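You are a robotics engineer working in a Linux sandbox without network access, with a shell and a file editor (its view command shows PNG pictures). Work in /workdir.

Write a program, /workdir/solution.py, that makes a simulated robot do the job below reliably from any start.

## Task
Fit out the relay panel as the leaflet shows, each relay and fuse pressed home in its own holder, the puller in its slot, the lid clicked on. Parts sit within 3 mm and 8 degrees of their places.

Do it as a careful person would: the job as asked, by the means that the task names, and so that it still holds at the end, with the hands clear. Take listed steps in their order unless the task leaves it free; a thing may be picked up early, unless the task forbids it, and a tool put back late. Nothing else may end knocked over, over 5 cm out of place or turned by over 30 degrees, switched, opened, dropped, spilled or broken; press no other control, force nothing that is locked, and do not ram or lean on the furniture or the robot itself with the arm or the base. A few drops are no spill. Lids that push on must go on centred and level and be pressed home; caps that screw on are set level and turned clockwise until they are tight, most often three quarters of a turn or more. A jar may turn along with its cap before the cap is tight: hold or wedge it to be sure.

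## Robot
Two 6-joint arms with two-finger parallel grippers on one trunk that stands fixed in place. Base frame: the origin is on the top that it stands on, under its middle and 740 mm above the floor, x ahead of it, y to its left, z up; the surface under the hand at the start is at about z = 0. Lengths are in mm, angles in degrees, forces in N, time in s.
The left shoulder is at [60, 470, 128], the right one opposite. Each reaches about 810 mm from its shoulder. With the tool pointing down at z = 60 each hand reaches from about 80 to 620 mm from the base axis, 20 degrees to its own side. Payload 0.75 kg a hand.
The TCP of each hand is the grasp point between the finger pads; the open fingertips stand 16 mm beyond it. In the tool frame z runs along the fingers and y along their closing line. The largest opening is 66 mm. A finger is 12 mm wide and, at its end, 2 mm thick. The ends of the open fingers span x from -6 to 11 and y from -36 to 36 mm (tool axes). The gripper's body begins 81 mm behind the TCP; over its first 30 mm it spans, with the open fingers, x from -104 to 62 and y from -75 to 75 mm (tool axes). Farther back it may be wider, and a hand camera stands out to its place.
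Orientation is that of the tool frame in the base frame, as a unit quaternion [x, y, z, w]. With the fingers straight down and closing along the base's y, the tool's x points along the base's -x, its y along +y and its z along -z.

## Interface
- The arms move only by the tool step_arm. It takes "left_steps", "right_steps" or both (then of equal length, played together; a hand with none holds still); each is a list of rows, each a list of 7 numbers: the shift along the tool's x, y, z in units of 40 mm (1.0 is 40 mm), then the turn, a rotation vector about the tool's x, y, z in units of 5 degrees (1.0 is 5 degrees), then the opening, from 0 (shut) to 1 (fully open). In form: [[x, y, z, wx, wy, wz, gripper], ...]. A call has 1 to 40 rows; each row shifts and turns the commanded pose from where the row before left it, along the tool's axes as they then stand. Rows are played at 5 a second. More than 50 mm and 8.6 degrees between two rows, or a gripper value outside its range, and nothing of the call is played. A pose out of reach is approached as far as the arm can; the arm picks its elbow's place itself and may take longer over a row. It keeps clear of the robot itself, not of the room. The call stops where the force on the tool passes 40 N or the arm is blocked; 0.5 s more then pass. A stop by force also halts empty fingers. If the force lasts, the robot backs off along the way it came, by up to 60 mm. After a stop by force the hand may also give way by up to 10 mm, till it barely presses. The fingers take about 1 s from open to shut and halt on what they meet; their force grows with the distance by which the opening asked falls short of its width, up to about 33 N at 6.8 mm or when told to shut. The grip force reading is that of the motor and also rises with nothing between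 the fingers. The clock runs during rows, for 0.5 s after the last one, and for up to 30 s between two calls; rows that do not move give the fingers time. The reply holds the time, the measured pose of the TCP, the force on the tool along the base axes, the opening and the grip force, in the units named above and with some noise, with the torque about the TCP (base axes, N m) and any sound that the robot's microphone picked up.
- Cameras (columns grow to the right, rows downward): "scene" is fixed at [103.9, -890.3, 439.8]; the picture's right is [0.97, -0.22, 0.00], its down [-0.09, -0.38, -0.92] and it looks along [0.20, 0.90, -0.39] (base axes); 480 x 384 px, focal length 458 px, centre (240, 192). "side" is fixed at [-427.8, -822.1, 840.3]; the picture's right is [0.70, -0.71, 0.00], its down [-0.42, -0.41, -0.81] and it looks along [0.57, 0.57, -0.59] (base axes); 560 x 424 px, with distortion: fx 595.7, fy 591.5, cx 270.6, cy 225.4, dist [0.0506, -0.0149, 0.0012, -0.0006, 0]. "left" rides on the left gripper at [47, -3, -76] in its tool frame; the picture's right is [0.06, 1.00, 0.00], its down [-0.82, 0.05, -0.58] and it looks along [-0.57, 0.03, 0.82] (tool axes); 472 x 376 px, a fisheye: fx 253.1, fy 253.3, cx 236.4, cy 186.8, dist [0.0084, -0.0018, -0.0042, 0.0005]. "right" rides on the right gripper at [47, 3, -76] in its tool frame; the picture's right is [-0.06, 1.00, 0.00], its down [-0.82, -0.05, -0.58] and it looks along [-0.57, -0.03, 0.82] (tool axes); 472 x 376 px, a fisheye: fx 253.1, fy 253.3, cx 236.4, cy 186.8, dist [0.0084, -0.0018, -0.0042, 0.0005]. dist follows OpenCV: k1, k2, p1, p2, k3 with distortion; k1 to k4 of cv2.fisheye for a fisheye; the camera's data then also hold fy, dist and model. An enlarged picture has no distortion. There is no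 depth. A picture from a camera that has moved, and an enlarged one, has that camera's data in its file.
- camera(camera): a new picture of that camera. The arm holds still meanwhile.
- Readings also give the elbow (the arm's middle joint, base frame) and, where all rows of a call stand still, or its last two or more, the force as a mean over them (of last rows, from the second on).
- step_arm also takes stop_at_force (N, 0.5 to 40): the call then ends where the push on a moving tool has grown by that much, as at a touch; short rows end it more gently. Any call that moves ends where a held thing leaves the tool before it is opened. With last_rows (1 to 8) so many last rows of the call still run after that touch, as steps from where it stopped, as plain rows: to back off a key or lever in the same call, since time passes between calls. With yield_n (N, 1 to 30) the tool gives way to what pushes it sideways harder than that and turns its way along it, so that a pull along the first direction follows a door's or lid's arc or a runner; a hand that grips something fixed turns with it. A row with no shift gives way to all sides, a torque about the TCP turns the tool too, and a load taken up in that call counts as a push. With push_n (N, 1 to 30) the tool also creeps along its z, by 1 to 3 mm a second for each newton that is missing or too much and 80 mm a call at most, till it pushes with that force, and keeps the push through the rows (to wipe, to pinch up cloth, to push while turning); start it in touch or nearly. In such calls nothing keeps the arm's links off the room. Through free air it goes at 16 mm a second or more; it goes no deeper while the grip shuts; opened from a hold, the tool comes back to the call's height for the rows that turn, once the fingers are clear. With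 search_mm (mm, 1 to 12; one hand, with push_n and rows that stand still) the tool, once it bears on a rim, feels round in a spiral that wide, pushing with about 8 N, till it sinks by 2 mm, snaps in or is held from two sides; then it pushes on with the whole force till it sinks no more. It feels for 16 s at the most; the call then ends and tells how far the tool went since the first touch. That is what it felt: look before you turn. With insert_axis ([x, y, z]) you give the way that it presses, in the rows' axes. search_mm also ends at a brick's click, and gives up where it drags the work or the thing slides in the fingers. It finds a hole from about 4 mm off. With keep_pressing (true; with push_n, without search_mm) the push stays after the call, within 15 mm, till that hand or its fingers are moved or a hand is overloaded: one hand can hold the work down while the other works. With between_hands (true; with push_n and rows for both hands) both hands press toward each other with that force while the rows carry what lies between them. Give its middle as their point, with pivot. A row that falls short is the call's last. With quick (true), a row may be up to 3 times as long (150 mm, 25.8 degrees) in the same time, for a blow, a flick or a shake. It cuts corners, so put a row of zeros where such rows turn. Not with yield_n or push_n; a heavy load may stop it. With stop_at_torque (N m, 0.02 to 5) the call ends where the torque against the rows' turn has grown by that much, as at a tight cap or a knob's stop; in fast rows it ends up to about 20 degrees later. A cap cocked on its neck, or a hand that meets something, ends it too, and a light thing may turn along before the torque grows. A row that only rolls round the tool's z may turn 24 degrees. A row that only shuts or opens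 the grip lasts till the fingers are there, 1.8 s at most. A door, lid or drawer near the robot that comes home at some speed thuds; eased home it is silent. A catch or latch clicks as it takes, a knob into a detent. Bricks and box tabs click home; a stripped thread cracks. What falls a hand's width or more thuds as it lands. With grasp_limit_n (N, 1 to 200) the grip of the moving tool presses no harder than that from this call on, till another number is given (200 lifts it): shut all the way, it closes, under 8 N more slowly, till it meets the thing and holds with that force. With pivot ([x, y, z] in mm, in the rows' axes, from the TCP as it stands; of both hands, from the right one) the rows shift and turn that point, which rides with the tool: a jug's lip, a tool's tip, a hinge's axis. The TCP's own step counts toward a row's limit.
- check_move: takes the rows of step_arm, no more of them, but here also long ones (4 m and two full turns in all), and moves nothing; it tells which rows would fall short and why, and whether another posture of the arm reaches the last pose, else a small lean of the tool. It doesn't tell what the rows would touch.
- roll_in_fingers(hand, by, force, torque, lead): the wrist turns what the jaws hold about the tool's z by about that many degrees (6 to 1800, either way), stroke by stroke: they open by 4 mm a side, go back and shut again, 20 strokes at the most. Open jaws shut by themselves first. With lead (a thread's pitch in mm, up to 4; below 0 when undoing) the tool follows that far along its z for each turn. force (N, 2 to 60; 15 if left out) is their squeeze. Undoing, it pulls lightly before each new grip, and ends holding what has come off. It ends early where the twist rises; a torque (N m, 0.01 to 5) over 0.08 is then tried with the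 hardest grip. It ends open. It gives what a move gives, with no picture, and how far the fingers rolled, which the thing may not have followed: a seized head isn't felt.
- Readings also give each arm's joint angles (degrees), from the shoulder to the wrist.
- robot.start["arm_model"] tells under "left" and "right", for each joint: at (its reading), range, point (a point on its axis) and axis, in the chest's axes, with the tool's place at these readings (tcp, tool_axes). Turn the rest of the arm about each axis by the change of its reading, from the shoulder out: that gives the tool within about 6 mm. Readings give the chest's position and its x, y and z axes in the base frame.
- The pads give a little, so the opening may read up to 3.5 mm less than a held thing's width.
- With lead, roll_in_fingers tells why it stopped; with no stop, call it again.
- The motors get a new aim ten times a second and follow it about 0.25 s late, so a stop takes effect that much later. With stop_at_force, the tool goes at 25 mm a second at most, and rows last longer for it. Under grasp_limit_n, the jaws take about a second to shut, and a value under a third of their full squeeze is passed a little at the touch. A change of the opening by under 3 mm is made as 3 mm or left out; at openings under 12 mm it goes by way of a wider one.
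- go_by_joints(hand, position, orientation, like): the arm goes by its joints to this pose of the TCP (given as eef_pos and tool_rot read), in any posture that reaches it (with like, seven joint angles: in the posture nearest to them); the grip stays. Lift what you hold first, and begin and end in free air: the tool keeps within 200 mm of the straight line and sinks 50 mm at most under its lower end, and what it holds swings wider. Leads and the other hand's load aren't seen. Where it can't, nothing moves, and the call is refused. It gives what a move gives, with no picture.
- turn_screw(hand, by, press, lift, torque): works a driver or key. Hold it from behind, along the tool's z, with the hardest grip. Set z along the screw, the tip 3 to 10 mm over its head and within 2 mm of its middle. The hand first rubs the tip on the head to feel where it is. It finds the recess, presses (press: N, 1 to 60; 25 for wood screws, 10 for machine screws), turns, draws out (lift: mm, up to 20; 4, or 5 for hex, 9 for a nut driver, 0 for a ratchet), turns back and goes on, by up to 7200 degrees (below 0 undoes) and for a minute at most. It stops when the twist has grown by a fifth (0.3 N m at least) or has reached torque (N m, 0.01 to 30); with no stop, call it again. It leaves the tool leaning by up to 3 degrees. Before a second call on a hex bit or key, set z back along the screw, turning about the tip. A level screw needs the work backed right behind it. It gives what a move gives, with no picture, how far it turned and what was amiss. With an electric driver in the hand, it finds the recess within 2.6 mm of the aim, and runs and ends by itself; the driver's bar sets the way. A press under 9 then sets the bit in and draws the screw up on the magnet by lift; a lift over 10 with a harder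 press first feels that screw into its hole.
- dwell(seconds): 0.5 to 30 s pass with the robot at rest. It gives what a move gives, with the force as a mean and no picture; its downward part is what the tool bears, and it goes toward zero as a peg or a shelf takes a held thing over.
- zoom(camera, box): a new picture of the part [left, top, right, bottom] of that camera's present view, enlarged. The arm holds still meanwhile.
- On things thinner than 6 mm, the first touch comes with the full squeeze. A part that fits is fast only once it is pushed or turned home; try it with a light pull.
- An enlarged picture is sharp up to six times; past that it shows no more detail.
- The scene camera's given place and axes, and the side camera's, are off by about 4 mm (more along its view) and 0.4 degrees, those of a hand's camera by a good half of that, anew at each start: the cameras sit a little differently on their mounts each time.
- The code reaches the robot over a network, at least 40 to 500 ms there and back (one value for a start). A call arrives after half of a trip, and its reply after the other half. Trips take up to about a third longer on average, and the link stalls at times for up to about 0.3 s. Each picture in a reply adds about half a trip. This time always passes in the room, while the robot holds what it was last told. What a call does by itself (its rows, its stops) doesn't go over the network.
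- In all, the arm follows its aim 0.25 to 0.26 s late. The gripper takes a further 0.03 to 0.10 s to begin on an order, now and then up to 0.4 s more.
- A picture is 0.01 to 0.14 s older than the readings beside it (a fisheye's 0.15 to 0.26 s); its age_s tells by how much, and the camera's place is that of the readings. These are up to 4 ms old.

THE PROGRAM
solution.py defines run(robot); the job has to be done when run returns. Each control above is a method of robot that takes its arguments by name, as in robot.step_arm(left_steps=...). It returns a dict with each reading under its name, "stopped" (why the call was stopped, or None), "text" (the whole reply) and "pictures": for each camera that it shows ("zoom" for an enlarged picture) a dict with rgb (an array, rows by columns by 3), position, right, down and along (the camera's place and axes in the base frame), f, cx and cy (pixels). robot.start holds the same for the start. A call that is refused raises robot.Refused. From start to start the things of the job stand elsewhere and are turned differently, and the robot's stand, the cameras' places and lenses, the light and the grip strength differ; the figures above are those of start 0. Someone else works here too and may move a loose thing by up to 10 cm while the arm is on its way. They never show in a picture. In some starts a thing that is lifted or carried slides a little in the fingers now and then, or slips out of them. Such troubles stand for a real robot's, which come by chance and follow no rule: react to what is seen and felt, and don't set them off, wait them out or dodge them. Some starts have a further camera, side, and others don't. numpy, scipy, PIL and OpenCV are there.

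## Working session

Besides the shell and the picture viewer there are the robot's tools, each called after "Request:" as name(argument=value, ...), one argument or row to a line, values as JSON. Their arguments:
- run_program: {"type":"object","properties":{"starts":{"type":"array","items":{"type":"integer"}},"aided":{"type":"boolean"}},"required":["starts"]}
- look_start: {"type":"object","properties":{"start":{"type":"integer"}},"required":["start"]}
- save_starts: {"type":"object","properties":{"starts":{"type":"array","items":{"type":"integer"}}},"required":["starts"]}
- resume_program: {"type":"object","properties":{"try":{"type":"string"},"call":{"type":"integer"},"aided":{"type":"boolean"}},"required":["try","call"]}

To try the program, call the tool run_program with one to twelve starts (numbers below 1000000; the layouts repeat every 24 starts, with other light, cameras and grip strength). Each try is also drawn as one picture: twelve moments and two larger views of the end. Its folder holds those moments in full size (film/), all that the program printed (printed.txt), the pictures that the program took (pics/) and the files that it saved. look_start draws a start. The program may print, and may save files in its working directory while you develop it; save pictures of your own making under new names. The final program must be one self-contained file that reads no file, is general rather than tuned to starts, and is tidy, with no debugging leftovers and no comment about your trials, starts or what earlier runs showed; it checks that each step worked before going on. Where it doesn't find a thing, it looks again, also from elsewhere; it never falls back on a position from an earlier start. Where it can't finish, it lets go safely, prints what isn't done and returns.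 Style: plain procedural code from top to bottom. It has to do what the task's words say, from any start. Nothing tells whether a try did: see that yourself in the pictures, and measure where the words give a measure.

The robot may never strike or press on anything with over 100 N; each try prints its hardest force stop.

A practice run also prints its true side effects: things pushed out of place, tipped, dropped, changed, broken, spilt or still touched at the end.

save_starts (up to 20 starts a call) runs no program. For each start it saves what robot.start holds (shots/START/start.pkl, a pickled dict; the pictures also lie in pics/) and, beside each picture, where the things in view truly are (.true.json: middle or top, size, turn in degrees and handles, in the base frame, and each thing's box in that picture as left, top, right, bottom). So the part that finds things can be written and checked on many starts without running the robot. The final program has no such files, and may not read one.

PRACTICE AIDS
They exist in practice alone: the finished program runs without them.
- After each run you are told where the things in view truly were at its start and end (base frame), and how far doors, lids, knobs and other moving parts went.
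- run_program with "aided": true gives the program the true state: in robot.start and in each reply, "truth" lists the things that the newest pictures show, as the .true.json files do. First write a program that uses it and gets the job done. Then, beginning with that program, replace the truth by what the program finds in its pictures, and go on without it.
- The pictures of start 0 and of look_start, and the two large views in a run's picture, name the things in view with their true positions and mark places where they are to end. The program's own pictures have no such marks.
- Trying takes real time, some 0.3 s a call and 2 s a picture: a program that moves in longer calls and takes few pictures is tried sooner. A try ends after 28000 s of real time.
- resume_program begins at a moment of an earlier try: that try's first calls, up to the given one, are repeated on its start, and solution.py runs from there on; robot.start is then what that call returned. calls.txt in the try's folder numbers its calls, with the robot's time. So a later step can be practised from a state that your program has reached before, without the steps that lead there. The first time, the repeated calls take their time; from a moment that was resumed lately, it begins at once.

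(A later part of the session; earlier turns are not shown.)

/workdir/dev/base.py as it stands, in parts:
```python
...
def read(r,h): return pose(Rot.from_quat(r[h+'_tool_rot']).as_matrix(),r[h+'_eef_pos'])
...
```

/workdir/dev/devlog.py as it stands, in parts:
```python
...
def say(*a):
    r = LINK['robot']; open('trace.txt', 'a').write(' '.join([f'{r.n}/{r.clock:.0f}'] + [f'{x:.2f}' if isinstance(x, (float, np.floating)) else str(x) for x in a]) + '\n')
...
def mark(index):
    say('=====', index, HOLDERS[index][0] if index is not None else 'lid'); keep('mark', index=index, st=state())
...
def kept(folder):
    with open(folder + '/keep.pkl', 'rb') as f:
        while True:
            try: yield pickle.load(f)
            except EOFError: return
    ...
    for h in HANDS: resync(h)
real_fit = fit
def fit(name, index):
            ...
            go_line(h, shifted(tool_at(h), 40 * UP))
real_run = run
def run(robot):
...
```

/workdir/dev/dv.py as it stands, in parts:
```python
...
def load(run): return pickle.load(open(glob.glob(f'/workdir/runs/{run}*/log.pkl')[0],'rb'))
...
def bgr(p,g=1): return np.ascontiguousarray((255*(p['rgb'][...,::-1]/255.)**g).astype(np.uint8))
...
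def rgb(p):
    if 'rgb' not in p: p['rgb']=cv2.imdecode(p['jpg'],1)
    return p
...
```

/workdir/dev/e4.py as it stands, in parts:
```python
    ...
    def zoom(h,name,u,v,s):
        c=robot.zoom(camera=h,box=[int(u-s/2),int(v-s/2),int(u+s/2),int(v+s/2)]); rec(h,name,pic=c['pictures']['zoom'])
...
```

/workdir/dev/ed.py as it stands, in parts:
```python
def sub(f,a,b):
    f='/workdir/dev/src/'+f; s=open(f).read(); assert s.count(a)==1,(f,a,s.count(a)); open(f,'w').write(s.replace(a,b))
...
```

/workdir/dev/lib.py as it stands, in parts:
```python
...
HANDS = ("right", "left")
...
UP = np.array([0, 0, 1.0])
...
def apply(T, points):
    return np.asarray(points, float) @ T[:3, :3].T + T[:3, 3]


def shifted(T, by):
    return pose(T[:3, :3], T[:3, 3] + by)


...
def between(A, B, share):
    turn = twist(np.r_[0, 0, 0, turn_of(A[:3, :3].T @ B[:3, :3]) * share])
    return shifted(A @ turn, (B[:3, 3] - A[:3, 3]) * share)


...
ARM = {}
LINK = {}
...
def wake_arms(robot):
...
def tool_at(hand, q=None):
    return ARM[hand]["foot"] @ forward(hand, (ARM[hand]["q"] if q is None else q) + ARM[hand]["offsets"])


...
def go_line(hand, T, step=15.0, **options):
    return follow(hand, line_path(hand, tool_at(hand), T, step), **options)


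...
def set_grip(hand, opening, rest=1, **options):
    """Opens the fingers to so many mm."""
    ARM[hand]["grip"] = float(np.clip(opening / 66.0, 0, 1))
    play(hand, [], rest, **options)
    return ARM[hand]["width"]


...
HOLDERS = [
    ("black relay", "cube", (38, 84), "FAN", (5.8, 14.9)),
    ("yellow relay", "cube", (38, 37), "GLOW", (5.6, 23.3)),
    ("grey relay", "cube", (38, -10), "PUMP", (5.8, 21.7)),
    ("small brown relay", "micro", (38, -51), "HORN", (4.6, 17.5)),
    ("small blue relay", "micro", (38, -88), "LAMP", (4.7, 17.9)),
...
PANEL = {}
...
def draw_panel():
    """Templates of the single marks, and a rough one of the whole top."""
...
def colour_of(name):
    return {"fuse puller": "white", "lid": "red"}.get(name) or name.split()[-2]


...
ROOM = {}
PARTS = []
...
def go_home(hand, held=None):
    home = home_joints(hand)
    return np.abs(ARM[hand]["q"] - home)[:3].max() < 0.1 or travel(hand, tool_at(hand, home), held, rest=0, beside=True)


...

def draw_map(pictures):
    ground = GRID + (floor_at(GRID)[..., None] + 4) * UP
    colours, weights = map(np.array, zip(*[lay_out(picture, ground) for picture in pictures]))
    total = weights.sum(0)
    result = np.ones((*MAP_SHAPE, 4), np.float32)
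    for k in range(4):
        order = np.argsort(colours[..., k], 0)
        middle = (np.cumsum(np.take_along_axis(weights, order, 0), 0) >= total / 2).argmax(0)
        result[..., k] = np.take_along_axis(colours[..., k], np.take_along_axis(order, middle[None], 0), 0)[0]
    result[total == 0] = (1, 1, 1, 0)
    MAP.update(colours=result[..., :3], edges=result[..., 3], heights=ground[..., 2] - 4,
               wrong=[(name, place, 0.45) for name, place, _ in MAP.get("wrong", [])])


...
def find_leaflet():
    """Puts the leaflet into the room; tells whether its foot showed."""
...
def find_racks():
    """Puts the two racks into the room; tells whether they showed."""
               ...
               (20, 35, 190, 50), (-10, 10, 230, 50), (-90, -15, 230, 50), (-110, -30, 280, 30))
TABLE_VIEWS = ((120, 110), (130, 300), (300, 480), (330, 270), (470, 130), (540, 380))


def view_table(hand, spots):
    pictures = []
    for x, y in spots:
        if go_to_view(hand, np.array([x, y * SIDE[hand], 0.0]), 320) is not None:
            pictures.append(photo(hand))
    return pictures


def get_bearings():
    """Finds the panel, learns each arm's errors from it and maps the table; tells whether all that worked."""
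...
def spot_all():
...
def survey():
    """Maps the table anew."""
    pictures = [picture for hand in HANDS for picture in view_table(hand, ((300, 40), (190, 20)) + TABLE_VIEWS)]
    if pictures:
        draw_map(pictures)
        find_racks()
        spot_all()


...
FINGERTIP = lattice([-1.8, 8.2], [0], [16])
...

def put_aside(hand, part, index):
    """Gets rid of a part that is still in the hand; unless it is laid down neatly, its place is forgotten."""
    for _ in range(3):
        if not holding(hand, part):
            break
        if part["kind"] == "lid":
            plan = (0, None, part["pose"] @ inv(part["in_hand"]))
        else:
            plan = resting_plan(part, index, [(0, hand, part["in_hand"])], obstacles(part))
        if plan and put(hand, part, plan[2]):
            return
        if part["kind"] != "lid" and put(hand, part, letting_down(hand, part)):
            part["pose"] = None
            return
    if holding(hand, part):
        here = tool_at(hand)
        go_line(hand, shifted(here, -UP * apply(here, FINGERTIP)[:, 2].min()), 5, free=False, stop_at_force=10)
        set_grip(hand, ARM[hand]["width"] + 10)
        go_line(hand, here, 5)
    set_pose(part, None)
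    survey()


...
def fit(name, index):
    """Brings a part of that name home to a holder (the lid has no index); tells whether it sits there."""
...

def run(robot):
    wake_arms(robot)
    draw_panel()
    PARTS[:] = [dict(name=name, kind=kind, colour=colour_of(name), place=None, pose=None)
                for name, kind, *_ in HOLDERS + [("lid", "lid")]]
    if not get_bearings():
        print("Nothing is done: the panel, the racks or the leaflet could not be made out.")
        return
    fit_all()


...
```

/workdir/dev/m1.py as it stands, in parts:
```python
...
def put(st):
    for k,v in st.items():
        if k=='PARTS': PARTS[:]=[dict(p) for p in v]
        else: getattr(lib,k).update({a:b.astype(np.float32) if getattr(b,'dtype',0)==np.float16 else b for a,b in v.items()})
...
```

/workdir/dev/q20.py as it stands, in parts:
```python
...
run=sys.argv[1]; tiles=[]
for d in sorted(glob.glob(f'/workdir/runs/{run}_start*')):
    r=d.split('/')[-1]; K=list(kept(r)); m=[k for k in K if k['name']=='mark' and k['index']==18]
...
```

View /tmp/a.png

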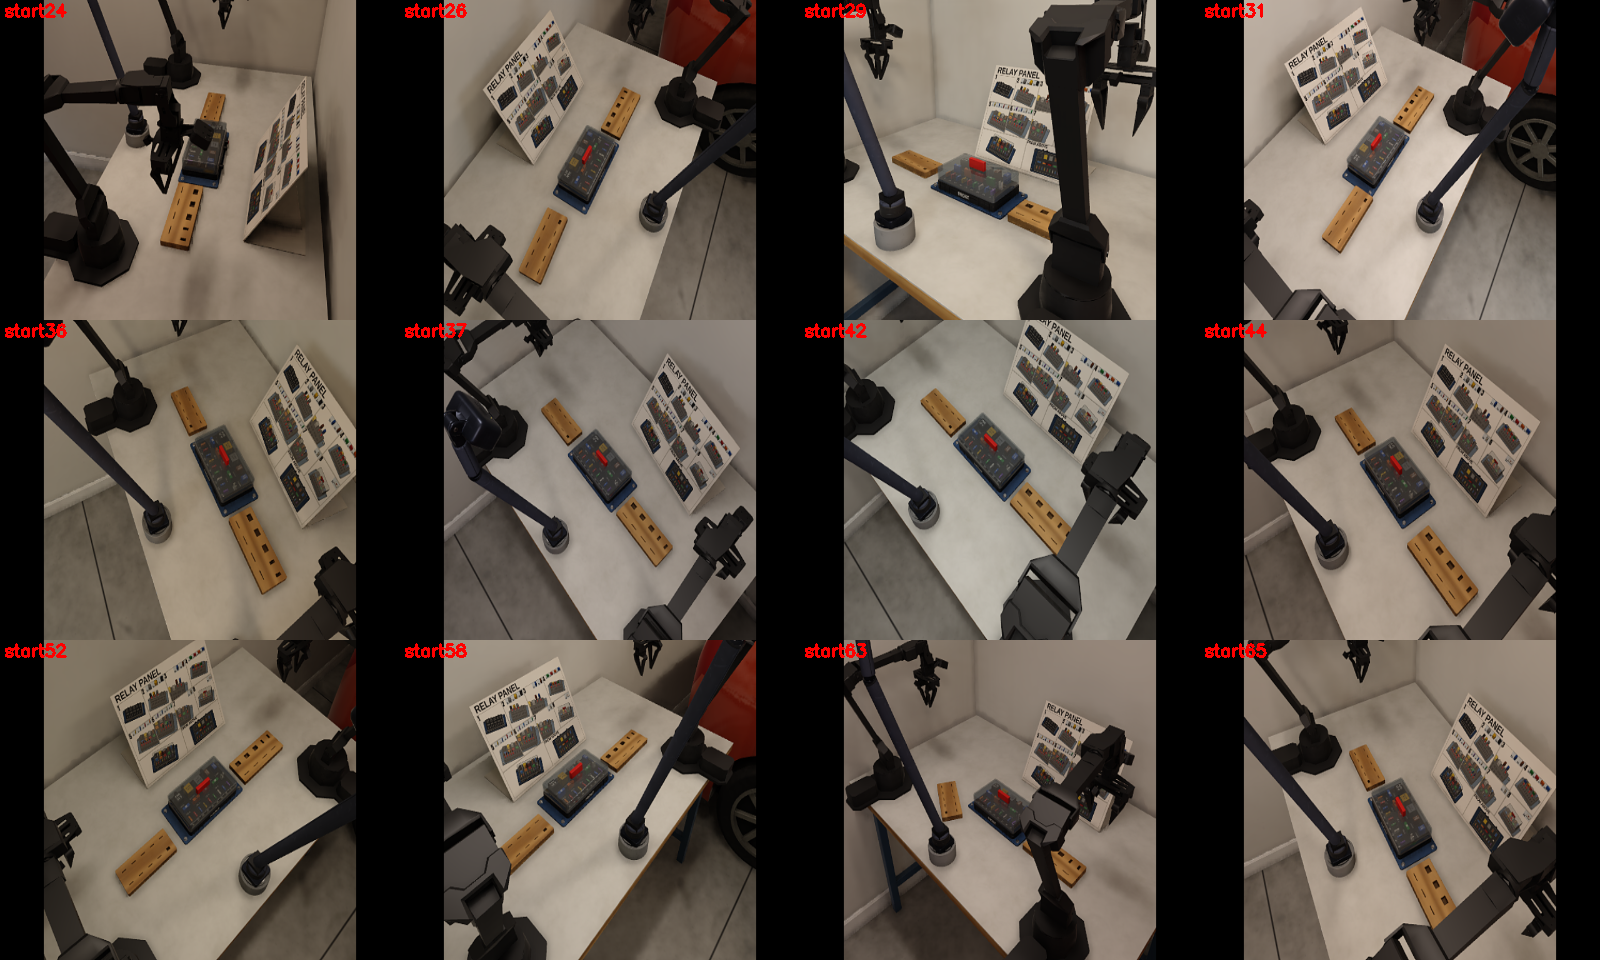

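```bash
cd /workdir/dev; cat > q21.py <<'E'
from m1 import *
run=sys.argv[1]; tiles=[]
for d in sorted(glob.glob(f'/workdir/runs/{run}_start*')):
    r=d.split('/')[-1]; K=list(kept(r)); m=[k for k in K if k['name']=='mark' and k['index']==18]
    put(m[-1]['st']); k=[k for k in K if k['name']=='inspect' and k['kind']=='puller'][-1]
    ims=[cv2.resize(bgr(rgb(p),.6),(250,250)) for p in k['pics']]
    tiles.append(cv2.putText(np.hstack((ims*2)[:2]),r[4:],(4,16),0,.55,(0,0,255),2))
cv2.imwrite('/tmp/a.png',np.vstack([np.hstack(tiles[i:i+3]) for i in range(0,12,3)]))
E
python3 q21.py 039; python3 - <<'E'
import pickle
for r,ns in (('039_start24',(616,617)),('039_start31',(1259,)),('039_start44',(1625,1631))):
    L=pickle.load(open(f'/workdir/runs/{r}/log.pkl','rb'))['log']
    for e in L:
        if e['n'] in ns:
            print(r,e['n'],len(list(e['kw'].values())[0]),[l[:330] for l in e['r']['text'].split('\n') if 'reach' in l or 'right_joint' in l or 'right_eef' in l])
E
```

```text
039_start24 616 13 ['right_eef_pos: [163.9, -373.1, 92.3]', 'right_joint angles: [30.2, -12.3, 0.0, 137.4, 9.1, 86.0, 13.6]', "right hand out of reach, approached as far as the arm can: row 6 (row 6: the arm would meet the robot's body; short by 7.0 mm and 0.0 degrees)"]
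039_start24 617 1 ['right_eef_pos: [163.8, -373.2, 92.2]', 'right_joint angles: [30.2, -12.3, 0.0, 137.4, 9.1, 86.0, 13.6]', "right hand out of reach, approached as far as the arm can: row 1 (row 1: the arm would meet the robot's body; short by 4.0 mm and 1.0 degrees)"]
039_start31 1259 35 ['right_eef_pos: [48.0, -6.7, 101.9]', 'right_joint angles: [72.1, 23.4, 0.0, 96.6, 54.7, 70.5, -19.5]', "right hand out of reach, approached as far as the arm can: row 15 (row 15: the arm would meet the robot's body; short by 2.0 mm and 7.0 degrees)"]
039_start44 1625 21 ['right_eef_pos: [50.8, -20.3, 91.3]', 'right_joint angles: [71.6, 14.8, 0.0, 116.4, 73.6, 51.9, -62.7]', "right hand out of reach, approached as far as the arm can: row 11 (row 11: the arm would meet the robot's body; short by 4.0 mm and 4.0 degrees)"]
039_start44 1631 20 ['right_eef_pos: [62.0, -21.4, 85.1]', 'right_joint angles: [72.0, 13.9, 0.0, 115.3, 66.4, 48.5, -55.8]', "right hand out of reach, approached as far as the arm can: row 11 (row 11: the arm would meet the robot's body; short by 7.0 mm and 6.0 degrees)"]
```

View /tmp/a.png

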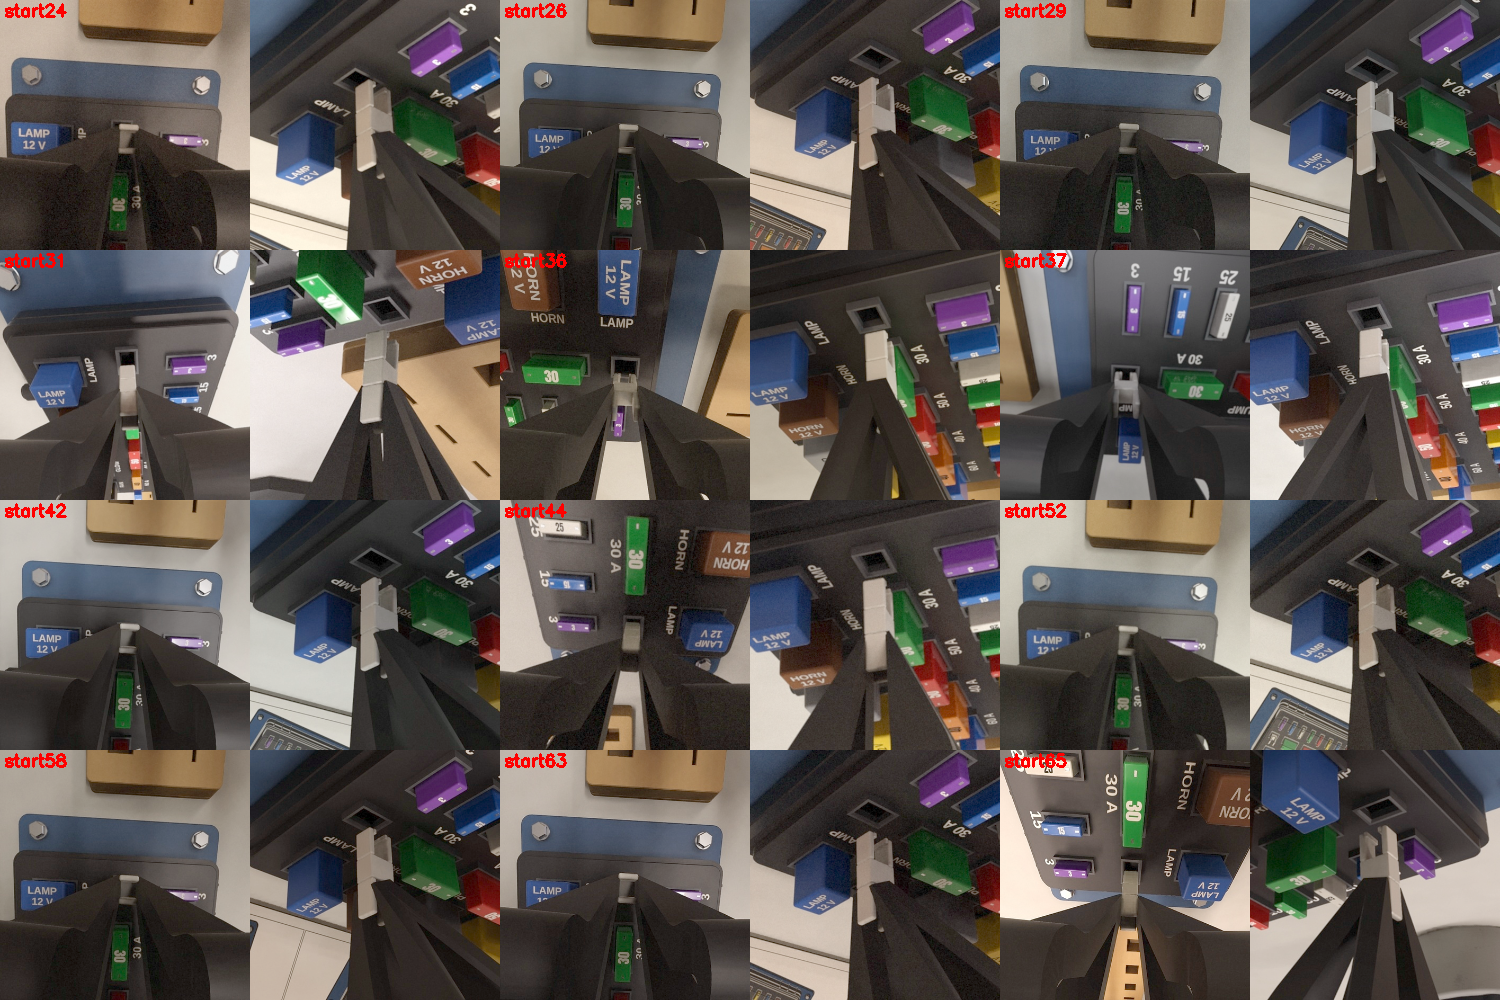

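```bash
cd /workdir; ls runs | head -20; ls runs/001*/pics | head -40; ls *.png dev/*.png /tmp/*.png 2>/dev/null | head -30
```

```text
002_start1
003_start0
004_start0
005_start0
005_start8
006_start0
007_start0
008_start0
009_start0
010_start0
011_start0
012_start0
012_start1
012_start2
012_start3
012_start4
012_start5
012_start6
012_start7
012_start8
/tmp/a.png
/tmp/b.pngls: cannot access 'runs/001*/pics': No such file or directory
```

```bash
cd /workdir; for d in runs/002_start1 runs/003_start0 runs/004_start0; do echo $d; ls $d/pics | grep png | tr '\n' ' '; echo; done; ls; sed -n 1,30p runs/002_start1/calls.txt | cut -c1-150
```

```text
runs/002_start1
000_left.png 000_right.png 000_scene.png 000_side.png 
runs/003_start0
000_left.png 000_right.png 000_scene.png 000_side.png 001_zoom.png 002_zoom.png 003_zoom.png 004_zoom.png 005_zoom.png 006_zoom.png 007_zoom.png 008_zoom.png 009_zoom.png 
runs/004_start0
000_left.png 000_right.png 000_scene.png 000_side.png 003_zoom.png 006_zoom.png 008_zoom.png 010_zoom.png 012_zoom.png 015_zoom.png 017_zoom.png 021_right.png 022_zoom.png 
__pycache__
dev
mont.py
pics
runs
shots
solution.py
start0sed: can't read runs/002_start1/calls.txt: No such file or directory
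```

```bash
cd /workdir; python3 - <<'E'
import cv2,glob,numpy as np
fs=sorted(glob.glob('runs/004_start0/pics/*zoom.png'))+sorted(glob.glob('runs/003_start0/pics/*zoom.png'))[:4]
ims=[cv2.putText(cv2.resize(cv2.imread(f),(330,270)),f[5:8]+f[-13:-9],(3,14),0,.5,(0,0,255),2) for f in fs]
cv2.imwrite('/tmp/a.png',np.vstack([np.hstack(ims[i:i+4]) for i in range(0,12,4)]))
E
```

```text
(no output)
```

View /tmp/a.png

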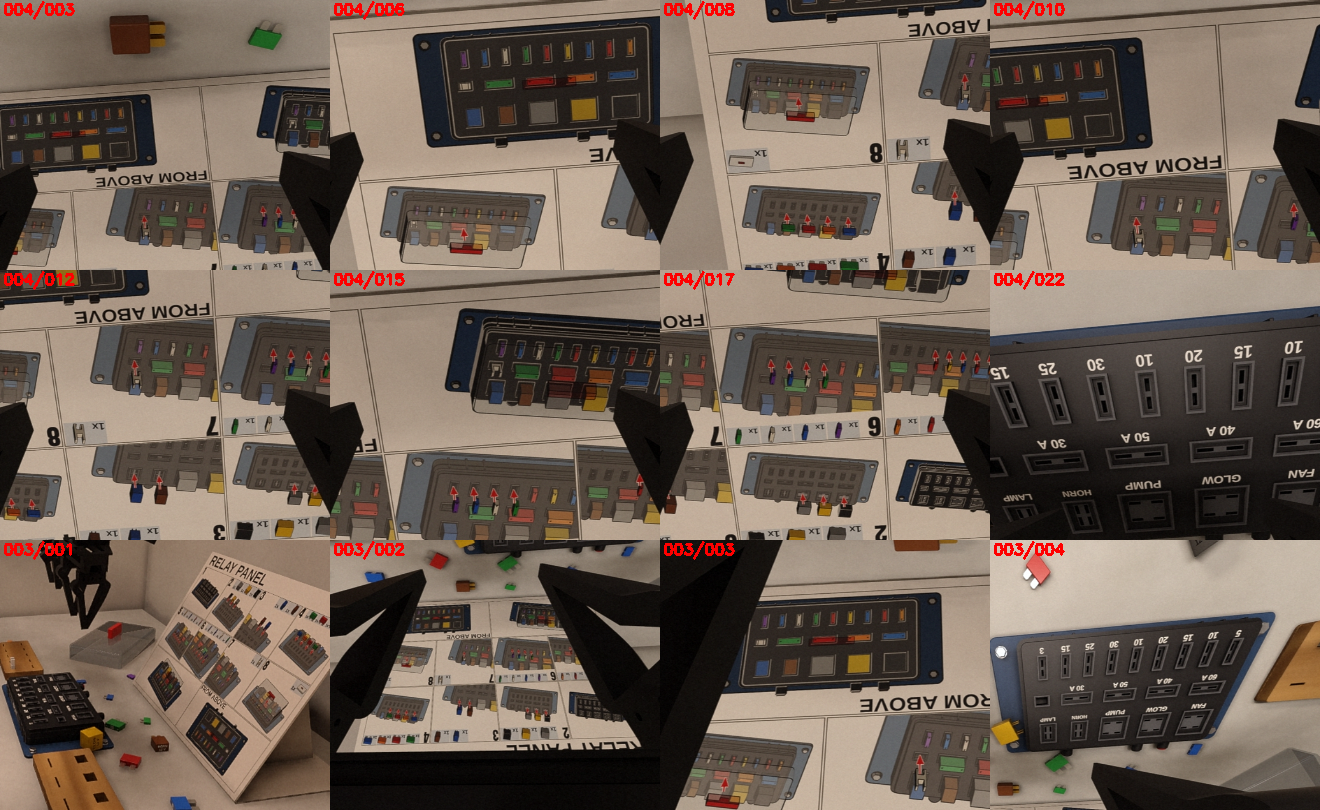

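```bash
cd /workdir/dev; grep -l CRASH ../runs/03[3-9]*/trace.txt; grep -h -A12 CRASH ../runs/03[6-9]*/trace.txt | head -30; cp -r src src_ctx11a; python3 - <<'E'
from ed import *
sub('10_geom.py','import cv2\n','''"""Fits out the relay panel in the leaflet's order: relays, large fuses, small fuses, puller, lid.

Each arm first learns its own errors from the panel's print and helps to map the table. Then every part is
measured from close by, laid the right way round if need be, taken, measured again in the fingers, felt into
its holder and pressed till it is heard to snap. Lengths are in mm, forces in N.
"""
import cv2
''')
sub('60_look.py','''    draw_map(pictures)
    if not (find_leaflet() and find_racks()):
        return False
    del ROOM["unseen"]
    spot_all()
    return True
''','''    for spots in ((), MIDDLE_VIEWS + OUTER_VIEWS):
        pictures += [picture for hand in HANDS for picture in view_table(hand, spots)]
        draw_map(pictures)
        if find_leaflet() and find_racks():
            del ROOM["unseen"]
            spot_all()
            return True
    return False
''')
sub('60_look.py','''TABLE_VIEWS = ((120, 110), (130, 300), (300, 480), (330, 270), (470, 130), (540, 380))
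''','''# points of the table, on a hand's own side, that the map's pictures are aimed at
TABLE_VIEWS = ((120, 110), (130, 300), (300, 480), (330, 270), (470, 130), (540, 380))
MIDDLE_VIEWS = ((300, 40), (190, 20))
OUTER_VIEWS = ((230, 230), (230, 390), (400, 390), (430, 250))
''')
sub('60_look.py','view_table(hand, ((300, 40), (190, 20)) + TABLE_VIEWS)','view_table(hand, MIDDLE_VIEWS + TABLE_VIEWS)')
sub('70_insert.py','''def put_aside(hand, part, index):''','''def empty_hand(hand):
    """Lowers the hand till it touches what is under it, lets go there and comes back up."""
    here = tool_at(hand)
    go_line(hand, shifted(here, -UP * apply(here, FINGERTIP)[:, 2].min()), 5, free=False, stop_at_force=10)
    set_grip(hand, ARM[hand]["width"] + 10)
    go_line(hand, shifted(here, 30 * UP), 5)


def put_aside(hand, part, index):''')
sub('70_insert.py','''        here = tool_at(hand)
        go_line(hand, shifted(here, -UP * apply(here, FINGERTIP)[:, 2].min()), 5, free=False, stop_at_force=10)
        set_grip(hand, ARM[hand]["width"] + 10)
        go_line(hand, here, 5)
    say("LOST"''','''        empty_hand(hand)
    say("LOST"''')
between('90_main.py','def run(robot):',None,'''def try_to_fit(name, index):
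    """Like fit, but a refused call or a fit that breaks down only costs this turn."""
    mark(index)  # dev
    try:
        fit(name, index)
    except (LINK["robot"].Refused, ValueError, IndexError, cv2.error) as error:
        print(f"The {name} is left for now: {error}")
        say("CRASH", traceback.format_exc()[-900:])  # dev
        for hand in HANDS:
            if ARM[hand]["grip"] == 0 and ARM[hand]["width"] > 3:
                empty_hand(hand)
            go_line(hand, shifted(tool_at(hand), 30 * UP), 5)


def run(robot):
    wake_arms(robot)
    draw_panel()
    PARTS[:] = [dict(name=name, kind=kind, colour=colour_of(name), place=None, pose=None)
                for name, kind, *_ in HOLDERS + [("lid", "lid")]]
    if not get_bearings():
        print("Nothing is done: the panel, the racks or the leaflet could not be made out.")
        return
    for index, (name, *_) in list(enumerate(HOLDERS)) * 2:
        if index not in PANEL["filled"]:
            try_to_fit(name, index)
    for _ in range(2):
        if [part["name"] for part in PARTS] == ["lid"]:
            try_to_fit("lid", None)
    for hand in HANDS:
        go_home(hand)
    print("Not done: " + ", ".join(part["name"] for part in PARTS) if PARTS else "The panel is fitted out and closed.")
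''')
s=open('devlog.py').read(); i=s.index('real_fit = fit'); j=s.index('real_run = run'); open('devlog.py','w').write(s[:i]+s[j:])
E
python3 build.py devlog.py; python3 -m pyflakes lib.py 2>&1 | head; wc lib.py; awk 'length>140' lib.py | wc -l; time python3 fk.py 3
```

```text
python3.13: No module named pyflakes
  2148  14022 105421 lib.py
2
The panel is fitted out and closed.
calls 1424 clock 1951 real 76 cpu 76
real	1m16.882s
user	1m16.321s
sys	0m0.565s
```

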